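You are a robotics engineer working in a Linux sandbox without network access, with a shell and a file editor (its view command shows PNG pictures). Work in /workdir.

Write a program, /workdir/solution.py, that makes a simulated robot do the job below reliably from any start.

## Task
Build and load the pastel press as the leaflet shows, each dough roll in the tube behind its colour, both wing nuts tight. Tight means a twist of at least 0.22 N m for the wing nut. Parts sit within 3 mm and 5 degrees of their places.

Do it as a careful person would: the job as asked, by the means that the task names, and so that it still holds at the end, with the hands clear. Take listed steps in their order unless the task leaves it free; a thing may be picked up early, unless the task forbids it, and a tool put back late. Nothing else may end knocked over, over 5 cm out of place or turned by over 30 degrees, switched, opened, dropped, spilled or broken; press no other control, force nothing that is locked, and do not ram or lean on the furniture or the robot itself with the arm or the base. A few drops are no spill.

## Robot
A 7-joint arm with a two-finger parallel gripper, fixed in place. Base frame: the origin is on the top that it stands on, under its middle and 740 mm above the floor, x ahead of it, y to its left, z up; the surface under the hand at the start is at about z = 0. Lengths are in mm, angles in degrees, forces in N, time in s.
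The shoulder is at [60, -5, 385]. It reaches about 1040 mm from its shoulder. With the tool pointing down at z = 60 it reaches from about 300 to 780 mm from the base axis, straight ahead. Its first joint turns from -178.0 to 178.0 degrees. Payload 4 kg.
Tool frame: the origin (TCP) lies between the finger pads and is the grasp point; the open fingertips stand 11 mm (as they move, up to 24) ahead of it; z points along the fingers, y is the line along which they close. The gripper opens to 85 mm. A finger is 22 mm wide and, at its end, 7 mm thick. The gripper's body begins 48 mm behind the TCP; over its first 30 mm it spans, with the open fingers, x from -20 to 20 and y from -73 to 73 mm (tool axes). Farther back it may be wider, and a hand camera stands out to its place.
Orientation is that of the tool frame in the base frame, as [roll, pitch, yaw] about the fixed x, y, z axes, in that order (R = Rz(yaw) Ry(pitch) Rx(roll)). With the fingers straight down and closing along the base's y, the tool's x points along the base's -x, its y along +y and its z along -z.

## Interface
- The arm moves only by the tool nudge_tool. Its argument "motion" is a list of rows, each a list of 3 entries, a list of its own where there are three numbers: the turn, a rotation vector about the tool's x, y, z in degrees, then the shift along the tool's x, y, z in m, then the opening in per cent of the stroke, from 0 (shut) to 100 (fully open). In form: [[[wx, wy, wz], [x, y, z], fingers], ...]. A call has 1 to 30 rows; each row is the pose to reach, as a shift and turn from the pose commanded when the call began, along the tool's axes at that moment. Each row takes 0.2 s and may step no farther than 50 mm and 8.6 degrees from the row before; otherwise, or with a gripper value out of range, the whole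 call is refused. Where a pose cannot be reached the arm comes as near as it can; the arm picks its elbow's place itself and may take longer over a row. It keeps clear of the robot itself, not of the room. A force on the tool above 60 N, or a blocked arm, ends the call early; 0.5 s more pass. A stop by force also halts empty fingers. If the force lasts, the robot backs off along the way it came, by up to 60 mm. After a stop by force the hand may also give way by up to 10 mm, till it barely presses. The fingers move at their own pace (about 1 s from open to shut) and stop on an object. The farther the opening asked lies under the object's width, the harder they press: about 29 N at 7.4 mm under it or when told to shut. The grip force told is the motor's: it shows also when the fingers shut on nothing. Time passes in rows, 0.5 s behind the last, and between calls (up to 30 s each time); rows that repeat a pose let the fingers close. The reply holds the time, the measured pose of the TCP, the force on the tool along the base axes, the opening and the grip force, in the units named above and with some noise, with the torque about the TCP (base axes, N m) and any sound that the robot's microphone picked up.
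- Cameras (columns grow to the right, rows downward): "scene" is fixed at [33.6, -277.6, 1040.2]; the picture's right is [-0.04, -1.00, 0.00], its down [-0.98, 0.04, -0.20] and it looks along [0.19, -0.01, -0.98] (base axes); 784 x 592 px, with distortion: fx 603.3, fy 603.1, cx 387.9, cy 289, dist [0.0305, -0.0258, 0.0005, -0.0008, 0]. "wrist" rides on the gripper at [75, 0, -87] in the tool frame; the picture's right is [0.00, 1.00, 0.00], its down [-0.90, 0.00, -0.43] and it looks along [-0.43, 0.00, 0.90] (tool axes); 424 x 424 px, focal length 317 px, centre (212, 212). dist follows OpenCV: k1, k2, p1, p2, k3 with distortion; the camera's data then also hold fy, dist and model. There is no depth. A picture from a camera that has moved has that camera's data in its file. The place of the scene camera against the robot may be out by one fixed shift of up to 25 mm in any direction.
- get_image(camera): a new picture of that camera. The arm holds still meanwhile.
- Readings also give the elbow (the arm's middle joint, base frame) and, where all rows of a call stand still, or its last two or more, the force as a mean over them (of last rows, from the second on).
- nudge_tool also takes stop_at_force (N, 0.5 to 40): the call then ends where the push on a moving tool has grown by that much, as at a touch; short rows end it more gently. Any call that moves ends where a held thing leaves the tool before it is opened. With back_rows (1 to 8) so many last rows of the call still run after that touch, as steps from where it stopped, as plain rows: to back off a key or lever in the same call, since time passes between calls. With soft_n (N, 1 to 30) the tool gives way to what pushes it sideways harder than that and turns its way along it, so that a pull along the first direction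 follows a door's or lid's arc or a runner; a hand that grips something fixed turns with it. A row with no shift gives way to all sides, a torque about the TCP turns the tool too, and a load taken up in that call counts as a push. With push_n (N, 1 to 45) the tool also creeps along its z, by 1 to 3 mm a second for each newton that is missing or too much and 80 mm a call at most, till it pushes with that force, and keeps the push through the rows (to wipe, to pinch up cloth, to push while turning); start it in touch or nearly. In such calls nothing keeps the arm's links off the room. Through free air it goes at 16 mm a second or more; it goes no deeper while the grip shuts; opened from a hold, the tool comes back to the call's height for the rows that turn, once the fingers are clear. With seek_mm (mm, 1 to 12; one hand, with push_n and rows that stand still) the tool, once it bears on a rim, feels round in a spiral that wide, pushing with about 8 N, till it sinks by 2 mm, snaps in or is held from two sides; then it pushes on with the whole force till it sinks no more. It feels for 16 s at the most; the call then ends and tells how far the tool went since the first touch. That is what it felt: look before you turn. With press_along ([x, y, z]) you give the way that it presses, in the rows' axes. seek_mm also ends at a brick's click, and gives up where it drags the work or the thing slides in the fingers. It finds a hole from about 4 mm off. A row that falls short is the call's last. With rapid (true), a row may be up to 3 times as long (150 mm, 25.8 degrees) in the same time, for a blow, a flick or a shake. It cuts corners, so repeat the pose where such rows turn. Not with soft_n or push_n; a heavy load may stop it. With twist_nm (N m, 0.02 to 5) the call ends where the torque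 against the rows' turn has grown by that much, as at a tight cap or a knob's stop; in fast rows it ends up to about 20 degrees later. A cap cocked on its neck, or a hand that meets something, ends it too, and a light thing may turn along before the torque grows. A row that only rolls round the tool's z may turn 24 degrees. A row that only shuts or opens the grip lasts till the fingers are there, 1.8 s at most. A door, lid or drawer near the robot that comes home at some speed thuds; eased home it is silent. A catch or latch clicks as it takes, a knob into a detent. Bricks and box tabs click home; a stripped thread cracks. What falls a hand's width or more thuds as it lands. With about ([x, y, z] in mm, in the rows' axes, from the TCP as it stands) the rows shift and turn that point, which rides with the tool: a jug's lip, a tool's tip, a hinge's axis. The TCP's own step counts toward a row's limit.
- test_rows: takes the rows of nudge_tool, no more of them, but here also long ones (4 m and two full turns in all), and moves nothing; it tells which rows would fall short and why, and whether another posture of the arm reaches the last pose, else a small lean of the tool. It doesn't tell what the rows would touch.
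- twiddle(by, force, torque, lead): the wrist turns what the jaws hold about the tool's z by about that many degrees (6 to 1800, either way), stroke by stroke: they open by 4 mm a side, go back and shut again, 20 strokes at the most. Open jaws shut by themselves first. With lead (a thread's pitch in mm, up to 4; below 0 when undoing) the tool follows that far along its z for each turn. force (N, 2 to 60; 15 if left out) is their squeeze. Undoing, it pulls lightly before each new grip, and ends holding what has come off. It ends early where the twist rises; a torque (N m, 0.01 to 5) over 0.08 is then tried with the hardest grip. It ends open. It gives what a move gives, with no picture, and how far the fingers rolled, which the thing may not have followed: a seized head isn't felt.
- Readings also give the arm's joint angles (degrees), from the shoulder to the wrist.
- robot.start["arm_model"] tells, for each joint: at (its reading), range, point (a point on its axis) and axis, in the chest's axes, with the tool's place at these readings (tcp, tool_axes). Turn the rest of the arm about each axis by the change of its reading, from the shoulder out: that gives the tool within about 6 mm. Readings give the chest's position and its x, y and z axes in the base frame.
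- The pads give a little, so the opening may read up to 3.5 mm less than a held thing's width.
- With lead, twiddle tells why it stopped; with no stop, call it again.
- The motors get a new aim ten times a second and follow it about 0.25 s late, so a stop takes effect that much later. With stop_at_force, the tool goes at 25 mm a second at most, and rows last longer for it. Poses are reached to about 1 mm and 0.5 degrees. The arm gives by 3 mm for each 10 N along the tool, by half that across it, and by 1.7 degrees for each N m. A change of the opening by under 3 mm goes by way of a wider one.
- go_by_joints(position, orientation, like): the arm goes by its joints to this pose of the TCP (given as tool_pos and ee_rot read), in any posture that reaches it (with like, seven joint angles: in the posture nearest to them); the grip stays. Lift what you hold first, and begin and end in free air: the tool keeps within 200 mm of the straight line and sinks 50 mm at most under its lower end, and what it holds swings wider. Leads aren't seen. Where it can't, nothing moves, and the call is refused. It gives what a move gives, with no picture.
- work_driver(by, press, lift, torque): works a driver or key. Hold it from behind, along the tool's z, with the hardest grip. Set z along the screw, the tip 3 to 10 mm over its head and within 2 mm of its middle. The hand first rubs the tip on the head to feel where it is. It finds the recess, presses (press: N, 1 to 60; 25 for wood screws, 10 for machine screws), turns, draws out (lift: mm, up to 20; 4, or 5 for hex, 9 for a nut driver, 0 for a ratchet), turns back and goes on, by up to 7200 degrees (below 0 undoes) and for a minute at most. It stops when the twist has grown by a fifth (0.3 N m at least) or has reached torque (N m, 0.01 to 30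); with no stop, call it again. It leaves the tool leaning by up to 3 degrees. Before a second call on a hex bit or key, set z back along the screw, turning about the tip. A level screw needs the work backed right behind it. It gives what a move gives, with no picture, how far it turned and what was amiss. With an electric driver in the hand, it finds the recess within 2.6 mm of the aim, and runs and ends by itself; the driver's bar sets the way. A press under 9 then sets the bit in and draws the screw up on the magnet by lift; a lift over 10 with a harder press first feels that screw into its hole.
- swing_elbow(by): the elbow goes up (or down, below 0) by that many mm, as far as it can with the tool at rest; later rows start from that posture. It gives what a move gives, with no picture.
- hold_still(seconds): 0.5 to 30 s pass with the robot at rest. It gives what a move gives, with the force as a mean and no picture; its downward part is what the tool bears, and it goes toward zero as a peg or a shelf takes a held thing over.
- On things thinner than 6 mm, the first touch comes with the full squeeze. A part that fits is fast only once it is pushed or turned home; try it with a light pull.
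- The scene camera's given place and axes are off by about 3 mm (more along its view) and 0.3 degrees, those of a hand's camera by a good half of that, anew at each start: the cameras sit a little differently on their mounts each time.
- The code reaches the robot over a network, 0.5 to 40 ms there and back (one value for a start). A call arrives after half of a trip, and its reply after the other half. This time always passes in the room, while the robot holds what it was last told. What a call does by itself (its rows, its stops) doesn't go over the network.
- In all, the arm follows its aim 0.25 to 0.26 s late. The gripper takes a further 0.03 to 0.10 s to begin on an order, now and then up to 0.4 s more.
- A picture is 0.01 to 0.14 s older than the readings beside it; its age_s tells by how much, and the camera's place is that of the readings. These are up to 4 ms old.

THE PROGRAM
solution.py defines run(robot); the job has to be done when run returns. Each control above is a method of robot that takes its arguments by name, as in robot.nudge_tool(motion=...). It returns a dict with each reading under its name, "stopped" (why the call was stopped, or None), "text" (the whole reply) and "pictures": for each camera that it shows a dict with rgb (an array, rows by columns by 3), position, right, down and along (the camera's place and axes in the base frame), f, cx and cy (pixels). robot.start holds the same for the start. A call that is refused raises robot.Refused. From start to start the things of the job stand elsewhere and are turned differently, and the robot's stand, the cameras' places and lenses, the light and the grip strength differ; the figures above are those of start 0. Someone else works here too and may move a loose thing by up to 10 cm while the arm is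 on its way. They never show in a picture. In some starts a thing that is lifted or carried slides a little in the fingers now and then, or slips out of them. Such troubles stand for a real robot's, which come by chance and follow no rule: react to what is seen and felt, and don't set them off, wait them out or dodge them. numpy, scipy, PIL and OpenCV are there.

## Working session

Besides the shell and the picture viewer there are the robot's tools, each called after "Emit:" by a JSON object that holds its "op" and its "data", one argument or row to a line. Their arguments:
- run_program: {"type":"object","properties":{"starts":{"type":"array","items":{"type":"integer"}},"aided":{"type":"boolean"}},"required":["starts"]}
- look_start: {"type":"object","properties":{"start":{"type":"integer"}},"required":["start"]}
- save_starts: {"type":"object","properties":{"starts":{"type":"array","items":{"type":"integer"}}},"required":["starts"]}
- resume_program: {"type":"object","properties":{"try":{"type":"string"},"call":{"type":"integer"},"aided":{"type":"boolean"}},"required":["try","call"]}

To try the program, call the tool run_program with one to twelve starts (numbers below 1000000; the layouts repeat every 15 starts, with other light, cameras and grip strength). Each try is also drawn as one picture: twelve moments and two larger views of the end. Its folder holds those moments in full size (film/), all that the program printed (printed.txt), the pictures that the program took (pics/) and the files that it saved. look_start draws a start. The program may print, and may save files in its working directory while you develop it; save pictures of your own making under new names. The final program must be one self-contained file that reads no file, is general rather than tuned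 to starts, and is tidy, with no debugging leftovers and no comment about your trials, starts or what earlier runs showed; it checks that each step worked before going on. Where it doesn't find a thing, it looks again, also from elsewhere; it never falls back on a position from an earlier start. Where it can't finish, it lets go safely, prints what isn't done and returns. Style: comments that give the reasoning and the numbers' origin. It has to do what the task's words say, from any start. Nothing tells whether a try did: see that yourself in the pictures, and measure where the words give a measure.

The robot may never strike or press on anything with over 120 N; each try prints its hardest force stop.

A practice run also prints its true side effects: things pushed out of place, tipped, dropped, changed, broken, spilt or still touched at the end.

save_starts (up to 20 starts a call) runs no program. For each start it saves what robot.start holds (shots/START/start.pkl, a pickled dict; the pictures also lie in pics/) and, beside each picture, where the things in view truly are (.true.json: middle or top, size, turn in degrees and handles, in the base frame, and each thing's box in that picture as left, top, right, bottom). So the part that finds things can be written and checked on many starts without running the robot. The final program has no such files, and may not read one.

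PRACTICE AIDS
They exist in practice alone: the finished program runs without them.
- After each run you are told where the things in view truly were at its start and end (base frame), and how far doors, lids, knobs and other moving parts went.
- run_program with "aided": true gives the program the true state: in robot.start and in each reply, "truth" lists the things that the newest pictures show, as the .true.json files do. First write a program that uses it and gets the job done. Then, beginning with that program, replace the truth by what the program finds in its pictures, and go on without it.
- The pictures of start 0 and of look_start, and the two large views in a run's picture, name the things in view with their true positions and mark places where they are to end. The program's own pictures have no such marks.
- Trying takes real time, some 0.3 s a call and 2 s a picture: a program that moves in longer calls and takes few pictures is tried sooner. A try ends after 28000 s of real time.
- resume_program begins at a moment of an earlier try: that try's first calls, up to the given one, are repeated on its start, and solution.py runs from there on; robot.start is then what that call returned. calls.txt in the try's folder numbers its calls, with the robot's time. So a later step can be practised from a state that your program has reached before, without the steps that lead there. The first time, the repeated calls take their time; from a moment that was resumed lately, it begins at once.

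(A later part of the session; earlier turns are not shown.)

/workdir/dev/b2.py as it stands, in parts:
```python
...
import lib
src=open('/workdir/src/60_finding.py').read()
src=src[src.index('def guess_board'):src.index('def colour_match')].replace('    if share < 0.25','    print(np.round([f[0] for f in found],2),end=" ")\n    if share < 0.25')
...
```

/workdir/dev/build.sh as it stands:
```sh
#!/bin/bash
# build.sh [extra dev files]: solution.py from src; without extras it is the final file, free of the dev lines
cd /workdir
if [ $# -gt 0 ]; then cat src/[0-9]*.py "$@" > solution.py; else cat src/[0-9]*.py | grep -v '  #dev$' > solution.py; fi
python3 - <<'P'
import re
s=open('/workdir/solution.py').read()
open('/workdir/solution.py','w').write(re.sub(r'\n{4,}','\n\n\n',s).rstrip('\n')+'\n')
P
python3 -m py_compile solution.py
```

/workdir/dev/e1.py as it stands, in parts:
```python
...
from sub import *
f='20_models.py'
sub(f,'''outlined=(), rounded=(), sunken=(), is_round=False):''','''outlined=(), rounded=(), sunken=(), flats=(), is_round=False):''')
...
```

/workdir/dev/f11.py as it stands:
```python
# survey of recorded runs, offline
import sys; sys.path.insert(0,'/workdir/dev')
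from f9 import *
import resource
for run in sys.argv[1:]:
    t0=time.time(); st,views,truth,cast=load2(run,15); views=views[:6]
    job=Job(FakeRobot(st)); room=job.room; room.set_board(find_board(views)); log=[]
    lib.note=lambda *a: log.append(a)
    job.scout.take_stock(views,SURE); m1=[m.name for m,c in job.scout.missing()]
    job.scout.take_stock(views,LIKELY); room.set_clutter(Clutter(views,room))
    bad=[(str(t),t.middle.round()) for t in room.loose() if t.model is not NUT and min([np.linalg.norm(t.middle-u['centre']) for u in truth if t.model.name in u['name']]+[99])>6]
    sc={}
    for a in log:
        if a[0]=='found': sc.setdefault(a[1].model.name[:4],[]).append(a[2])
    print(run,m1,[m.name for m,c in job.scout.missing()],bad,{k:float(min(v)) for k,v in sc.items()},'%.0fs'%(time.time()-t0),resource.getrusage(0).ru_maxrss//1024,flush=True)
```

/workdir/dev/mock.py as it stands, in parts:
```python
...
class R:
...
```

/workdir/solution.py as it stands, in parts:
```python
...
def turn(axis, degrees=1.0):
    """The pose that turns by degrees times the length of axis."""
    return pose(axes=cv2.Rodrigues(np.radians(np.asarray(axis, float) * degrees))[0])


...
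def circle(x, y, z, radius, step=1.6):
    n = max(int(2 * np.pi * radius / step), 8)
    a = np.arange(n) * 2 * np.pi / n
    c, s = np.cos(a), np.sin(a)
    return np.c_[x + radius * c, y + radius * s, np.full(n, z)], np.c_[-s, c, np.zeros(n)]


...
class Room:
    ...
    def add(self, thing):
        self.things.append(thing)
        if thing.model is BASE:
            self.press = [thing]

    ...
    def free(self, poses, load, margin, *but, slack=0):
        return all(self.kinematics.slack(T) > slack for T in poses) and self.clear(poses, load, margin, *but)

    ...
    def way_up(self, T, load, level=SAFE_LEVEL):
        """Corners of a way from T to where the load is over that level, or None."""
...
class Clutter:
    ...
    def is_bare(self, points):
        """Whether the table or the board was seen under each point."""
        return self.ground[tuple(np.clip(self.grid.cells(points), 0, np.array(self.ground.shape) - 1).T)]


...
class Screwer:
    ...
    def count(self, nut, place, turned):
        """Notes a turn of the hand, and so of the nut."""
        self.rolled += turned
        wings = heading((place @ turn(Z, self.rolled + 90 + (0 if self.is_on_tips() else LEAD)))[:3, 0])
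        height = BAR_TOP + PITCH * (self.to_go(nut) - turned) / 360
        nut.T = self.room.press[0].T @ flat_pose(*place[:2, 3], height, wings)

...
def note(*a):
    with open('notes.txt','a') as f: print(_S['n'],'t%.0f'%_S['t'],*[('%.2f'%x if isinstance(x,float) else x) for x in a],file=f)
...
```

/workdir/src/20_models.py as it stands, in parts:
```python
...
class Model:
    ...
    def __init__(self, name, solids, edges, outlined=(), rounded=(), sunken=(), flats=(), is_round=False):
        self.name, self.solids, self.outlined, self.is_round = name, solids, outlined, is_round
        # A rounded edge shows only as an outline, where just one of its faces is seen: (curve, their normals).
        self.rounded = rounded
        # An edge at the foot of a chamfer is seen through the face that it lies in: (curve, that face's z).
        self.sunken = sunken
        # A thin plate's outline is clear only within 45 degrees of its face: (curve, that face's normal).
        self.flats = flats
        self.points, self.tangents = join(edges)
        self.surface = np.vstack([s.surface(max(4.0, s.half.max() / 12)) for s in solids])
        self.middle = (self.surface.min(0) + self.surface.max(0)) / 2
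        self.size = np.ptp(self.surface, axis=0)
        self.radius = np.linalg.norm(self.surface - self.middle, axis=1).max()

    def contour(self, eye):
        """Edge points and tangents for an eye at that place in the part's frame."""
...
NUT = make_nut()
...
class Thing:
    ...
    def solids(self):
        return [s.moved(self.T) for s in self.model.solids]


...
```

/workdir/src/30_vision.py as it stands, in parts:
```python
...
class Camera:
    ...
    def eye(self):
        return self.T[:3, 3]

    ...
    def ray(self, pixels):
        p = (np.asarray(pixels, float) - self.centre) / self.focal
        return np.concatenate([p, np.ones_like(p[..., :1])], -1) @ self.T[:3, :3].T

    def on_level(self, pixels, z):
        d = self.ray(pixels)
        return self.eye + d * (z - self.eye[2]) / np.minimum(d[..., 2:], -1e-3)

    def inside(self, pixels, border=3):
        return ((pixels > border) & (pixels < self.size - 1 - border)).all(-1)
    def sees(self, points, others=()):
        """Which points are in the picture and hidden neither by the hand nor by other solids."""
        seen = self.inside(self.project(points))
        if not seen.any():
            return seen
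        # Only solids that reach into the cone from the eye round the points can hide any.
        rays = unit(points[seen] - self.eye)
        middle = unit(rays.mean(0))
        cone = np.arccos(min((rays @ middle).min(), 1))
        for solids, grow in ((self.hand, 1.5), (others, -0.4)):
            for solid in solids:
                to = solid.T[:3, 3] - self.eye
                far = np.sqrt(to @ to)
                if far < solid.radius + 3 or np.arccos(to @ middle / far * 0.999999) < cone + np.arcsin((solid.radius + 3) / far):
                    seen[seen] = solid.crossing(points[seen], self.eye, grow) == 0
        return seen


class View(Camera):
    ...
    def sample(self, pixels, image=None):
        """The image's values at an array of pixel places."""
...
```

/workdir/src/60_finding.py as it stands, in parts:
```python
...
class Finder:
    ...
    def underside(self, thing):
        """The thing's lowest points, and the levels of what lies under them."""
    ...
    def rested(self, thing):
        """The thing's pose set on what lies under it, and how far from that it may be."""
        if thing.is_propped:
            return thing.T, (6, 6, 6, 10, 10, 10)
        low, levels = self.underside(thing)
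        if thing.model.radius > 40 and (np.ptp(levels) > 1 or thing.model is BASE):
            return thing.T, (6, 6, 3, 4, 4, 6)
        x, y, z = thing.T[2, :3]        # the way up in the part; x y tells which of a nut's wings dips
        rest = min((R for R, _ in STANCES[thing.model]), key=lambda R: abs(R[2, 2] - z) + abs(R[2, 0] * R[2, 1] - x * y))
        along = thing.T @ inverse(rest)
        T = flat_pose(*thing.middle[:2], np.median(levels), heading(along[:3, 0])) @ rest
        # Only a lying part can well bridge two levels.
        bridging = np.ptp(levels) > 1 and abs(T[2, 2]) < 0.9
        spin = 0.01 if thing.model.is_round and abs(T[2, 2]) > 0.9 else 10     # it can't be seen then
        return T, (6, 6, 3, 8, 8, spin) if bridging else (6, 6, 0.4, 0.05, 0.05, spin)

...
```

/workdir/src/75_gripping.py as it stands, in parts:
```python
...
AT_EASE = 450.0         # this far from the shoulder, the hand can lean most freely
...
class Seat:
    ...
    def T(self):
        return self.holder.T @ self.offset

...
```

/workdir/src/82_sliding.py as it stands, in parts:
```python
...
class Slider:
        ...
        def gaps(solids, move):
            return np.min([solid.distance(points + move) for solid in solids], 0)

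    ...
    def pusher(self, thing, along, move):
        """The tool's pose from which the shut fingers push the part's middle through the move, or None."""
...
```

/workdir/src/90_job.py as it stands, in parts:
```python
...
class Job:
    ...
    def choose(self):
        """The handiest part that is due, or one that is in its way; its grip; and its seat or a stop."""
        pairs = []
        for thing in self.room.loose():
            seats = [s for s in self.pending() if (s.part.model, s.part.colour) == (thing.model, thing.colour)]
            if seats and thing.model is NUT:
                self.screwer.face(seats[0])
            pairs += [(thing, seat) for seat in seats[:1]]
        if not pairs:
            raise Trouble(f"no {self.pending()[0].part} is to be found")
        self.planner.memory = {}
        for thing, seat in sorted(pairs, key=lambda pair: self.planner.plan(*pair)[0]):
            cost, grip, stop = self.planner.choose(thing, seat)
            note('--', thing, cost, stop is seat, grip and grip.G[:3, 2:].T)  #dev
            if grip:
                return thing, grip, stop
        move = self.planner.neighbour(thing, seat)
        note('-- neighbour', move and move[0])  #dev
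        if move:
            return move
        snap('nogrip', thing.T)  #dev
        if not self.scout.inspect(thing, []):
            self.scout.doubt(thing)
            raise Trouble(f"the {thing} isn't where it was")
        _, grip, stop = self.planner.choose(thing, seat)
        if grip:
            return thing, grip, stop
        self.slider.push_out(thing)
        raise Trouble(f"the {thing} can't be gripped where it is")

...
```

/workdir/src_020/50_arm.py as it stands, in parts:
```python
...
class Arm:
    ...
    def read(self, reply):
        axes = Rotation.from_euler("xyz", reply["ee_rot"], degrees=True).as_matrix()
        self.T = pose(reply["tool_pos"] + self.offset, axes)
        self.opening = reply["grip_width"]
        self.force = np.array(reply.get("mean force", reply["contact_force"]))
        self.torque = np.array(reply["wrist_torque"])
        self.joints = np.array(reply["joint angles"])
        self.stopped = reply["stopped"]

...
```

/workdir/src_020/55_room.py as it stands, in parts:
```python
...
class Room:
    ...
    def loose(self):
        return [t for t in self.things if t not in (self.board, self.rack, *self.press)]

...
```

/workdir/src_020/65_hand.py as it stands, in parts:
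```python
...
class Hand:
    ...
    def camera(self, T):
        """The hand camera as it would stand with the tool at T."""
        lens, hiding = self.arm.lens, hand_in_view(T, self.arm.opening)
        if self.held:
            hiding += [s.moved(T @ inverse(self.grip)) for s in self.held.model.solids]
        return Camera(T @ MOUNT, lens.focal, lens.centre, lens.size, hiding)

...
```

```bash
cd /workdir && diff src_020/75_gripping.py src/75_gripping.py | head -120; sleep 420; cat v/stress.txt v/f11.txt
```

```text
11a12,13
> AT_EASE = 450.0         # this far from the shoulder, the hand can lean most freely
> GENTLY = 4.5            # a squeeze of about 12 N, which doesn't dent the dough
19c21,22
<     lie off the part's middle by any of the offsets. A face across the part has a frame of its own.
---
>     lie off the part's middle by any of the offsets. A face across the part has a frame of its own,
>     and on a skew one the pads bear that far to either side of the middle.
22c25
<     def __init__(self, width, half, z, floor, squeeze=8.0, offsets=(0,), wider=None, frame=np.eye(4)):
---
>     def __init__(self, width, half, z, floor, squeeze=8.0, offsets=(0,), wider=None, frame=np.eye(4), skew=0):
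25c28
<         self.patch = self.points(half, (z[0] + 0.5, z[1] - 0.5))
---
>         self.patches = [self.points(half, (z[0] + 0.5, z[1] - 0.5)) + side * skew * X for side in (-1, 1)]
37,39c40,42
<         patch, shunned = ((np.abs(p[..., 0]) < PAD_HALF + 0.5) & (p[..., 2] < tip)
<                           for p in ((points - origins[:, None]) @ axes for points in (self.patch, self.shunned)))
<         shares = patch.mean(1) * ~shunned.any(1)
---
>         one, other, shunned = ((np.abs(p[..., 0]) < PAD_HALF + 0.5) & (p[..., 2] < tip) for p in
>                                ((points - origins[:, None]) @ axes for points in self.patches + [self.shunned]))
>         shares = np.minimum(one.mean(1), other.mean(1)) * ~shunned.any(1)
50c53
<     return Face(length, 5, (-5, 5), 0, squeeze, frame=shift(0, 0, length / 2) @ turn(X, 90))
---
>     return Face(length, 5, (-5, 5), 2, squeeze, frame=shift(0, 0, length / 2) @ turn(X, 90))
52a56,57
> # A nut can be taken from tip to tip, with the pads upright even where a wing dips.
> WING_TIPS = [Face(47, 2.5 if dip else 5, (12, 20), 1.2, frame=turn(Z, 90 + dip), skew=0.27 * dip) for dip in (0, -15, 15)]
56c61
<     BLOCK: [Face(44, 11, (4, 22), 4, offsets=range(-72, 73, 18))],
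---
>     BLOCK: [Face(44, 11, (4, 22), 4, offsets=range(-90, 91, 18))],
58,59c63,64
<     TUBE: [Face(22, 2, (36, 55), 28), ends(TUBE)],
<     ROLL: [Face(15, 2, (20, 38), 18, squeeze=4.5), ends(ROLL, 4.5)],    # about 12 N, so as not to dent it
---
>     TUBE: [Face(22, 2, (36, 55), 28), Face(22, 2, (18, 37), 3), ends(TUBE)],
>     ROLL: [Face(15, 2, (20, 38), 18, GENTLY), Face(15, 2, (10, 28), 3, GENTLY), ends(ROLL, GENTLY)],
61,62c66
<     NUT: [Face(22, 2, (1, NUT_HEIGHT), 2.5), Face(5, 4, (14, 23), 13.5, squeeze=5, offsets=(-20, 20)),
<           Face(47, 2, (8, 22), 4, frame=turn(Z, 90))],
---
>     NUT: [Face(22, 2, (1, NUT_HEIGHT), 2.5), Face(5, 4, (14, 23), 13.5, squeeze=5, offsets=(-20, 20)), *WING_TIPS],
69c73,74
<         return [T, T @ turn(Z, 180)]
---
>         both = [T, T @ turn(Z, 180)]
>         return both if model is not NUT or T[2, 2] > 0.9 else [min(both, key=lambda U: U[2, 1])]
75a81,95
> def releases(model, face, T):
>     """Poses in which a part may be let go so as to end at T.
> 
>     A nut that is being stood up may still be tipped by 33 degrees on its rim: up to 50 it rocks upright.
>     """
>     rims = (-11, 11) if face in WING_TIPS and T[2, 2] > 0.9 else ()
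>     poses = twins(model, T)
>     return poses + [U @ shift(0, y, 0) @ turn(X, -3 * y) @ shift(0, -y, 0) for U in poses for y in rims]
> 
> 
> def handy_stances(model):
>     """The ways in which a part is set down on purpose: upright or on its side, never on its head."""
>     return [(rest, period) for rest, period in STANCES[model] if rest[2, 2] > -0.5][:2]
> 
> 
125c145,147
<         return 3 * max(9 - self.room.gap(shift(0, 0, 7) @ tool, load, *but), 0)
---
>         # The leaflets' places are only known to a centimetre.
>         leaflets = self.room.clutter.distance(apply(tool, load.points.reshape(-1, 3))).min()
>         return 3 * max(9 - self.room.gap(shift(0, 0, 7) @ tool, load, *but), 0) + 3 * max(16 - leaflets, 0)
136c158
<                     cost += 25 * sum(np.abs(np.r_[difference(tool, T)]).max() < 5 for T in self.failed)
---
>                     cost += sum(max(30 - apart(tool, T), 0) for T in self.failed)
154c176
<         options = [(1.5 * self.strain(seat.raised(seat.drop) @ T @ G), T) for T in twins(thing.model, seat.T)]
---
>         options = [(1.5 * self.strain(seat.raised(seat.drop) @ T @ G), T) for T in releases(thing.model, face, seat.T)]
169,170c191,193
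<             floors.append((Z, floor) if up[2] > 0.9 else (up, (model.surface @ up).min() + 2))
<         tilts = (0, 10, 20, 30, 38, 45, 52, 65, 80, 90, 105, 120, 130, 140, 150, 180) if model.is_round else range(-48, 49, 8)
---
>             floors.append((Z, floor) if up[2] > 0.9 else (up, (model.surface @ up).min() + min(floor, 2)))
>         may_lie = model.is_round or model is NUT and stances[0][2, 2] < 0.9
>         tilts = (0, 10, 20, 30, 38, 45, 52, 65, 80, 90, 105, 120, 130, 140, 150, 180) if may_lie else range(-56, 57, 8)
178c201
<                 if share < 0.4 or any(np.allclose(G, other) for other in known):
---
>                 if share < (0.75 if face in WING_TIPS[1:] else 0.4) or any(np.allclose(G, other) for other in known):
182c205
<                                                   (0, 180) if model.is_round and tilt % 180 else (0,)):
---
>                                                   (0, 180) if may_lie and tilt % 180 else (0,)):
199,200c222
<         best, poses, goals = (limit, None), twins(model, thing.T), twins(model, seat.raised(seat.drop) @ seat.T)
<         options = []
---
>         best, poses, options = (limit, None), twins(model, thing.T), []
201a224
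>             goals = releases(model, face, seat.raised(seat.drop) @ seat.T)
235d257
<         # The arm is at its ease 450 mm from its shoulder.
237c259
<         costs = np.abs(out - 450) + 0.15 * np.linalg.norm(places - thing.middle, axis=1) - 2 * np.minimum(free, model.radius + 70)
---
>         costs = np.abs(out - AT_EASE) + 0.15 * np.linalg.norm(places - thing.middle, axis=1) - 2 * np.minimum(free, model.radius + 70)
283,284c305,306
<         for stance in STANCES[thing.model]:
<             if best[0] > EASY and stance[0][2, 2] > -0.9 and (best[2] is seat):
---
>         for stance in handy_stances(thing.model):
>             if best[0] > EASY and best[2] is seat:
291,293c313,314
<         for stance in STANCES[thing.model]:
<             # It is left upright if that can be done, and never on its head.
<             if stance[0][2, 2] > -0.9 and not best[1]:
---
0 019_start60 OK 50s 496 drags 0 cleared 0 detours 3 []
1 019_start61 OK 87s 523 drags 0 cleared 0 detours 5 []
2 019_start63 OK 90s 517 drags 0 cleared 0 detours 5 []
3 019_start64 OK 81s 518 drags 2 cleared 0 detours 3 []
4 019_start69 OK 43s 474 drags 0 cleared 0 detours 1 []
019_start60 [] [] [] {'base': 0.72, 'bloc': 0.74, 'bar': 0.87, 'slab': 0.82, 'tube': 1.08, 'roll': 0.79, 'ram': 0.69, 'wing': 0.65} 48s 188
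019_start61 [] [] [] {'base': 0.71, 'bloc': 0.46, 'bar': 0.83, 'slab': 0.7, 'tube': 0.9, 'roll': 0.67, 'ram': 0.52, 'wing': 0.54} 55s 202
019_start62 [] [] [] {'base': 0.84, 'bloc': 0.77, 'bar': 0.8, 'slab': 0.91, 'tube': 0.79, 'roll': 0.89, 'ram': 0.64, 'wing': 0.68} 48s 202
019_start63 [] [] [] {'base': 0.61, 'bloc': 0.49, 'bar': 0.82, 'slab': 0.69, 'tube': 1.06, 'roll': 0.63, 'ram': 0.44, 'wing': 0.48} 51s 202
019_start64 [] [] [] {'base': 0.78, 'bloc': 0.73, 'bar': 0.88, 'slab': 0.88, 'tube': 1.05, 'roll': 0.87, 'ram': 0.53, 'wing': 0.69} 56s 213
019_start66 [] [] [] {'base': 0.62, 'bloc': 0.56, 'bar': 0.75, 'slab': 0.81, 'tube': 0.99, 'roll': 0.67, 'ram': 0.44, 'wing': 0.56} 55s 213
019_start67 [] [] [] {'base': 0.78, 'bloc': 0.77, 'bar': 0.83, 'slab': 0.94, 'tube': 1.02, 'roll': 0.84, 'ram': 0.62, 'wing': 0.57} 46s 214
019_start69 [] [] [] {'base': 0.8, 'bloc': 0.62, 'bar': 0.72, 'slab': 0.73, 'tube': 1.15, 'roll': 0.88, 'ram': 0.57, 'wing': 0.61} 43s 214
```

```bash
cd /workdir && sed -i 's/offsets=range(-90, 91, 18)/offsets=range(-72, 73, 18)/; s/range(-56, 57, 8)/range(-48, 49, 8)/' src/75_gripping.py && grep -n "range(-72\|range(-48" src/75_gripping.py && cat dev/f9.py | head -30 && python3 - <<'P'
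s=open('/workdir/dev/f11.py').read()
s=s.replace("    print(run,m1,","    nuts=[(round(float(t.T[2,2]),2),round(float(min([np.linalg.norm((t.middle-u['centre'])[:2]) for u in truth if 'nut' in u['name']]+[99])),1)) for t in room.loose() if t.model is NUT]\n    print(run,nuts,m1,")
open('/workdir/dev/f11.py','w').write(s)
P
sleep 100; cat v/stress.txt | tail -3; tail -2 v/f11.txt
```

```text
61:    BLOCK: [Face(44, 11, (4, 22), 4, offsets=range(-72, 73, 18))],
62:    BAR: [Face(30, 11, (3, 16), 3, offsets=range(-72, 73, 18))],
193:        tilts = (0, 10, 20, 30, 38, 45, 52, 65, 80, 90, 105, 120, 130, 140, 150, 180) if may_lie else range(-48, 49, 8)
# survey of recorded runs, offline: f9.py run [run...]
import sys; sys.path.insert(0,'/workdir/dev')
from state import *
import lib
def load2(run,upto=12):
    recs=list(islice(records(run if run.startswith('/') else '/workdir/runs/'+run),upto+1)); st=recs[0][3]
    views=[]; op=85
    for n,name,kw,r in recs:
        if name=='get_image' and 'wrist' in r['pictures']:
            v=View(r['pictures']['wrist']); v.hand=hand_in_view(v.tool,85); views.append(v)
    cast=colour_cast(views)
    for v in views: v.remove_cast(cast) if hasattr(v,'remove_cast') else v.tone.__isub__(cast)
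    truth=list(st['truth'])
    for r in recs:
        for t in r[3].get('truth',[]):
            if not any(u['centre']==t['centre'] for u in truth): truth.append(t)
    return st,views,truth,cast
if __name__=='__main__':
    st,views,truth,cast=load2(sys.argv[1]); print(cast,len(views))
    job=Job(FakeRobot(st)); room=job.room; room.set_board(find_board(views))
    tr=[t for t in truth if 'slab' in t['name']][0]; print(tr)
    for v in views:
        p=v.project(np.array([tr['centre']])+(0,0,8)); print(v.inside(p),v.sample(p,v.rgb),v.sample(p,v.tone),v.sample(p,v.likeness(('white',))))
    for s,t in job.scout.finder.candidates(views,SLAB,None,job.scout.whole_map(),4): print(round(s,2),desc(t.T))
5 019_start72 OK 84s 492 drags 0 cleared 0 detours 3 []
6 019_start74 OK 90s 558 drags 2 cleared 1 detours 5 []
7 019_start67 OK 54s 491 drags 0 cleared 0 detours 3 []
019_start72 [] [] [] {'base': 0.79, 'bloc': 0.74, 'bar': 0.87, 'slab': 0.82, 'tube': 1.09, 'roll': 0.69, 'ram': 0.62, 'wing': 0.65} 46s 214
019_start74 [] [] [] {'base': 0.77, 'bloc': 0.67, 'bar': 0.83, 'slab': 0.7, 'tube': 0.82, 'roll': 0.89, 'ram': 0.61, 'wing': 0.58} 41s 214
```

```bash
cd /workdir && (timeout 560 python3 dev/f11.py 019_start60 019_start61 019_start63 019_start64 019_start66 019_start67 019_start69 019_start72 > v/f11a.txt 2>&1 &) ; timeout 560 python3 dev/f11.py 018_start45 018_start47 018_start50 018_start51 018_start52 018_start53 018_start55 018_start56 018_start58 018_start59 > v/f11b.txt 2>&1; cut -c1-90 v/f11a.txt v/f11b.txt
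```

```text
019_start60 [(1.0, 99.0), (1.0, 99.0)] [] [] [] {'base': 0.72, 'bloc': 0.74, 'bar': 0.87, 
019_start61 [(1.0, 99.0), (1.0, 99.0)] [] [] [] {'base': 0.71, 'bloc': 0.46, 'bar': 0.83, 
019_start63 [(1.0, 99.0), (1.0, 99.0)] [] [] [] {'base': 0.61, 'bloc': 0.49, 'bar': 0.82, 
019_start64 [(1.0, 99.0), (1.0, 99.0)] [] [] [] {'base': 0.78, 'bloc': 0.73, 'bar': 0.88, 
019_start66 [(1.0, 99.0), (1.0, 99.0)] [] [] [] {'base': 0.62, 'bloc': 0.56, 'bar': 0.75, 
019_start67 [(1.0, 99.0), (1.0, 99.0)] [] [] [] {'base': 0.78, 'bloc': 0.77, 'bar': 0.83, 
019_start69 [(1.0, 99.0), (1.0, 99.0)] [] [] [] {'base': 0.8, 'bloc': 0.62, 'bar': 0.72, '
019_start72 [(1.0, 99.0), (1.0, 99.0)] [] [] [] {'base': 0.79, 'bloc': 0.74, 'bar': 0.87, 
018_start45 [(1.0, 99.0), (1.0, 99.0)] [] [] [] {'base': 0.61, 'bloc': 0.63, 'bar': 0.74, 
018_start47 [(1.0, 99.0), (1.0, 99.0)] [] [] [] {'base': 0.8, 'bloc': 0.72, 'bar': 0.81, '
018_start50 [(1.0, 99.0), (1.0, 1.2)] [] [] [] {'base': 0.55, 'bloc': 0.72, 'bar': 0.84, '
018_start51 [(1.0, 99.0), (1.0, 99.0)] ['ram'] [] [] {'base': 0.61, 'bloc': 0.7, 'bar': 0.
018_start52 [(1.0, 99.0), (1.0, 99.0)] [] [] [] {'base': 0.68, 'bloc': 0.65, 'bar': 0.89, 
018_start53 [(1.0, 99.0), (1.0, 2.1)] [] [] [] {'base': 0.75, 'bloc': 0.61, 'bar': 0.68, '
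018_start55 [(1.0, 99.0), (1.0, 99.0)] [] [] [] {'base': 0.79, 'bloc': 0.76, 'bar': 0.76, 
018_start56 [(1.0, 99.0), (1.0, 99.0)] [] [] [] {'base': 0.77, 'bloc': 0.66, 'bar': 0.78, 
018_start58 [(1.0, 99.0), (1.0, 99.0)] [] [] [] {'base': 0.74, 'bloc': 0.51, 'bar': 0.81, 
018_start59 [(1.0, 99.0), (1.0, 99.0)] [] [] [] {'base': 0.83, 'bloc': 0.6, 'bar': 0.87, '
```

```bash
cd /workdir && rm -rf src_021 && cp -r src src_021 && dev/build.sh && wc -l solution.py && grep -n "note(\|show(\|snap(\|#dev\|truly\|_S\[\|truth\|open(" solution.py; awk 'length>125' solution.py | wc -l; python3 - <<'P'
import ast,builtins,re
src=open('/workdir/solution.py').read(); t=ast.parse(src)
defs=set(); loads={}
for n in ast.walk(t):
    if isinstance(n,(ast.FunctionDef,ast.ClassDef)): defs.add(n.name)
    elif isinstance(n,ast.Name):
        if isinstance(n.ctx,ast.Load): loads[n.id]=loads.get(n.id,0)+1
        else: defs.add(n.id)
    elif isinstance(n,ast.arg): defs.add(n.arg)
    elif isinstance(n,(ast.Import,ast.ImportFrom)):
        for a in n.names: defs.add(a.asname or a.name)
    elif isinstance(n,ast.ExceptHandler) and n.name: defs.add(n.name)
attrs={n.attr for n in ast.walk(t) if isinstance(n,ast.Attribute) and isinstance(n.ctx,ast.Load)}
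print('undefined',[k for k in loads if k not in defs and not hasattr(builtins,k)])
print('unused',[k for k in defs if k not in loads and k not in attrs])
stored={n.attr for n in ast.walk(t) if isinstance(n,ast.Attribute) and isinstance(n.ctx,ast.Store)}
print('unused attrs',stored-attrs)
for f in ast.walk(t):
    if isinstance(f,ast.FunctionDef):
        st={n.id for n in ast.walk(f) if isinstance(n,ast.Name) and isinstance(n.ctx,ast.Store)}|{a.arg for a in f.args.args}
        ld={n.id for n in ast.walk(f) if isinstance(n,ast.Name) and isinstance(n.ctx,ast.Load)}
        u=st-ld-{'_','self'}
        if u: print(f.name,u)
P
```

```text
2868 solution.py
5
undefined []
unused ['__str__', '_', 'on_level', 'run']
unused attrs {'force'}
rested {'low'}
choose {'cost'}
```

```bash
cd /workdir && python3 - <<'P'
import re
def sub(f,a,b):
    s=open(f).read(); assert s.count(a)==1,(f,a,s.count(a)); open(f,'w').write(s.replace(a,b))
sub('src/30_vision.py','''    def on_level(self, pixels, z):
        d = self.ray(pixels)
        return self.eye + d * (z - self.eye[2]) / np.minimum(d[..., 2:], -1e-3)

''','')
sub('src/50_arm.py','reply["contact_force"]))\n','reply["contact_force"]))  #dev\n')
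sub('src/60_finding.py','''        low, levels = self.underside(thing)
        if thing.model.radius > 40 and''','''        levels = self.underside(thing)[1]
        if thing.model.radius > 40 and''')
sub('src/90_job.py','''            cost, grip, stop = self.planner.choose(thing, seat)
            note('--', thing, cost, stop''','''            _, grip, stop = self.planner.choose(thing, seat)
            note('--', thing, _, stop''')
P
grep -n "on_level" -r src dev/*.py | cut -c1-80 | head; dev/build.sh; awk 'length>120 {print FILENAME": "FNR": "length}' solution.py; grep -c "radius > 40\|radius < 40" solution.py
```

```text
solution.py: 430: 130
solution.py: 1060: 125
solution.py: 1077: 129
solution.py: 1207: 121
solution.py: 1337: 123
solution.py: 1924: 122
solution.py: 2024: 123
solution.py: 2126: 134
solution.py: 2298: 121
solution.py: 2431: 124
solution.py: 2486: 127
solution.py: 2515: 127
15
```

```bash
cd /workdir && grep -n "radius > 40\|radius < 40" src/*.py | cut -c1-170; for n in 430 1060 1077 1207 1337 1924 2024 2126 2298 2431 2486 2515; do sed -n "${n}p" solution.py; done
```

```text
src/55_room.py:98:            if thing not in but and thing.model.radius > 40:
src/60_finding.py:142:        if thing.model.radius > 40:
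src/60_finding.py:153:        if thing.model.radius > 40 and (np.ptp(levels) > 1 or thing.model is BASE):
src/60_finding.py:202:        if model.radius > 40:
src/60_finding.py:226:        body, yaws = (model.solids[0], range(0, 180, 6)) if model.radius > 40 else (cylinder(9, (-1, 1)), [0])
src/60_finding.py:313:            poses = self.leanings(model, seed) if model.radius > 40 else self.restings(showing, wanted, seed)
src/65_hand.py:121:        is_long = thing.model.radius > 40
src/70_looking.py:126:            if showing and self.finder.refine(showing, thing) < (SURE if thing.model.radius > 40 else LIKELY):
src/70_looking.py:197:        base, large = room.press[0], [t for t in room.press + room.loose() if t.model.radius > 40]
src/70_looking.py:204:            if thing.model.radius < 40:
src/75_gripping.py:190:            floor = min(face.floor, 3.5) if rough and model.radius > 40 else face.floor
src/75_gripping.py:195:        rolls = (0, -6, 6, -10, 10) if rough and model.radius > 40 else (0,)
src/75_gripping.py:217:        return model.radius < 40 or (ahead & camera.inside(camera.project(points), 15)).sum() >= 8
src/80_handling.py:100:        steps = [(x, y) for x in (0, 30) for y in (-55, 55)] if hand.held.model.radius > 40 else []
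src/82_sliding.py:149:        small = [t for t in room.loose() if t.model.radius < 40 and not room.in_rack(t)]
                if far < solid.radius + 3 or np.arccos(to @ middle / far * 0.999999) < cone + np.arcsin((solid.radius + 3) / far):
NUT_SIDE = np.vstack([circle(x, z, 0, 3.5, 2)[0][:, (0, 2, 1)] for x, z in ((-18, 18), (-14, 9), (0, 6), (14, 9), (18, 18))])
STANCES[NUT] += [(stance(NUT, turn(Y, tilt) @ turn(Z, 90 + dip)), 360) for tilt, dip in ((90, 0), (90, -15), (90, 15), (126, 0))]
        rest = min((R for R, _ in STANCES[thing.model]), key=lambda R: abs(R[2, 2] - z) + abs(R[2, 0] * R[2, 1] - x * y))
                covered += view.sample(pixels, cv2.filter2D(picture, -1, cv2.getRectSubPix(outline, (side, side), centre)))
WING_TIPS = [Face(47, 2.5 if dip else 5, (12, 20), 1.2, frame=turn(Z, 90 + dip), skew=0.27 * dip) for dip in (0, -15, 15)]
                if room.free(approach, load, 1.5) and room.way_up(approach[-1], load) and room.way_up(lifted[-1], carried):
        costs = np.abs(out - AT_EASE) + 0.15 * np.linalg.norm(places - thing.middle, axis=1) - 2 * np.minimum(free, model.radius + 70)
                best = max(best, (camera.sees(points, self.room.solids(hand.held)).sum(), T), key=lambda entry: entry[0])
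            if room.free(approach, load, 4) and room.free(onward, load, 6, *room.press) and room.way_up(approach[-1], load):
                if room.clutter.is_bare(points + move).mean() < 0.9 or any(gaps(g, move).min() < least for g, least in limits):
        options = ((move, self.pusher(thing, along, move)) for along in ([], small) for move in self.pushes(thing, along)[:60])
```

```bash
cd /workdir && sed -i -E 's/([a-z_.]*model)\.radius > 40/\1.is_long/g; s/([a-z_.]*model)\.radius < 40/not \1.is_long/g' src/*.py && python3 - <<'P'
def sub(f,a,b):
    f='src/'+f; s=open(f).read(); assert s.count(a)==1,(f,a,s.count(a)); open(f,'w').write(s.replace(a,b))
sub('20_models.py','''        self.radius = np.linalg.norm(self.surface - self.middle, axis=1).max()
''','''        self.radius = np.linalg.norm(self.surface - self.middle, axis=1).max()
        self.is_long = self.radius > 40     # true of the flat parts, which others may lie on
''')
sub('30_vision.py','''                far = np.sqrt(to @ to)
                if far < solid.radius + 3 or np.arccos(to @ middle / far * 0.999999) < cone + np.arcsin((solid.radius + 3) / far):
''','''                far, ball = np.sqrt(to @ to), solid.radius + 3
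                if far < ball or np.arccos(to @ middle / far * 0.999999) < cone + np.arcsin(ball / far):
''')
sub('60_finding.py','''NUT_SIDE = np.vstack([circle(x, z, 0, 3.5, 2)[0][:, (0, 2, 1)] for x, z in ((-18, 18), (-14, 9), (0, 6), (14, 9), (18, 18))])''',
'''NUT_SIDE = np.vstack([circle(x, z, 0, 3.5, 2)[0][:, (0, 2, 1)]
                      for x, z in ((-18, 18), (-14, 9), (0, 6), (14, 9), (18, 18))])''')
sub('60_finding.py','''turn(Z, 90 + dip)), 360) for tilt, dip in (''','''turn(Z, 90 + dip)), 360)
                 for tilt, dip in (''')
sub('60_finding.py','''STANCES[thing.model]), key=lambda R: abs(R[2, 2] - z)''','''STANCES[thing.model]),
                   key=lambda R: abs(R[2, 2] - z)''')
sub('60_finding.py','''                covered += view.sample(pixels, cv2.filter2D(picture, -1, cv2.getRectSubPix(outline, (side, side), centre)))
''','''                kernel = cv2.getRectSubPix(outline, (side, side), centre)
                covered += view.sample(pixels, cv2.filter2D(picture, -1, kernel))
''')
sub('75_gripping.py','''skew=0.27 * dip) for dip in''','''skew=0.27 * dip)
             for dip in''')
sub('75_gripping.py','''                if room.free(approach, load, 1.5) and room.way_up(approach[-1], load) and room.way_up(lifted[-1], carried):
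''','''                if (room.free(approach, load, 1.5) and room.way_up(approach[-1], load)
                        and room.way_up(lifted[-1], carried)):
''')
sub('75_gripping.py','''        costs = np.abs(out - AT_EASE) + 0.15 * np.linalg.norm(places - thing.middle, axis=1) - 2 * np.minimum(free, model.radius + 70)
''','''        way = np.linalg.norm(places - thing.middle, axis=1)
        costs = np.abs(out - AT_EASE) + 0.15 * way - 2 * np.minimum(free, model.radius + 70)
''')
sub('80_handling.py','''                best = max(best, (camera.sees(points, self.room.solids(hand.held)).sum(), T), key=lambda entry: entry[0])
''','''                seen = camera.sees(points, self.room.solids(hand.held)).sum()
                best = max(best, (seen, T), key=lambda entry: entry[0])
''')
sub('82_sliding.py','''            if room.free(approach, load, 4) and room.free(onward, load, 6, *room.press) and room.way_up(approach[-1], load):
''','''            if (room.free(approach, load, 4) and room.free(onward, load, 6, *room.press)
                    and room.way_up(approach[-1], load)):
''')
sub('82_sliding.py','''                if room.clutter.is_bare(points + move).mean() < 0.9 or any(gaps(g, move).min() < least for g, least in limits):
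''','''                if (room.clutter.is_bare(points + move).mean() < 0.9
                        or any(gaps(group, move).min() < least for group, least in limits)):
''')
sub('82_sliding.py','''self.pusher(thing, along, move)) for along in ([], small)''','''self.pusher(thing, along, move))
                   for along in ([], small)''')
sub('65_hand.py','''        is_long = thing.model.is_long
''','''        is_long = thing.model.is_long
''')
P
grep -n "is_long" src/*.py | cut -c1-150; dev/build.sh; awk 'length>120' solution.py | wc -l; timeout 560 python3 dev/mock.py 019_start72 2>&1 | tail -5
```

```text
src/20_models.py:42:        self.is_long = self.radius > 40     # true of the flat parts, which others may lie on
src/55_room.py:98:            if thing not in but and thing.model.is_long:
src/60_finding.py:144:        if thing.model.is_long:
src/60_finding.py:155:        if thing.model.is_long and (np.ptp(levels) > 1 or thing.model is BASE):
src/60_finding.py:205:        if model.is_long:
src/60_finding.py:229:        body, yaws = (model.solids[0], range(0, 180, 6)) if model.is_long else (cylinder(9, (-1, 1)), [0])
src/60_finding.py:317:            poses = self.leanings(model, seed) if model.is_long else self.restings(showing, wanted, seed)
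src/65_hand.py:121:        is_long = thing.model.is_long
src/65_hand.py:125:            spread = (1.5 if is_long else 0.05, 0.2, 0.8, askew, 2 if is_long or self.bumped else 0.1, askew)
src/65_hand.py:128:            if is_long or self.bumped:
src/65_hand.py:129:                slides = (0, 3, 6, 9) if is_long else (-2, 0, 2)
src/65_hand.py:132:            spread = (1.0, 0.3, 0.5 if is_long else 0.05, askew, 0.1, 1 if is_long else 0.1)
src/65_hand.py:146:        is_there = score > (0.25 if is_long else 0.14)
src/70_looking.py:126:            if showing and self.finder.refine(showing, thing) < (SURE if thing.model.is_long else LIKELY):
src/70_looking.py:197:        base, large = room.press[0], [t for t in room.press + room.loose() if t.model.is_long]
src/70_looking.py:204:            if not thing.model.is_long:
src/75_gripping.py:192:            floor = min(face.floor, 3.5) if rough and model.is_long else face.floor
src/75_gripping.py:197:        rolls = (0, -6, 6, -10, 10) if rough and model.is_long else (0,)
src/75_gripping.py:219:        return not model.is_long or (ahead & camera.inside(camera.project(points), 15)).sum() >= 8
src/80_handling.py:100:        steps = [(x, y) for x in (0, 30) for y in (-55, 55)] if hand.held.model.is_long else []
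src/82_sliding.py:151:        small = [t for t in room.loose() if not t.model.is_long and not room.in_rack(t)]
0
-- wing nut 26.93 True [[ 0.    0.   -1.  ]
 [-0.    0.   26.81]]
-- wing nut 35.77 True [[ 0.    0.   -1.  ]
 [-0.    0.   26.81]]
undone:  495
```

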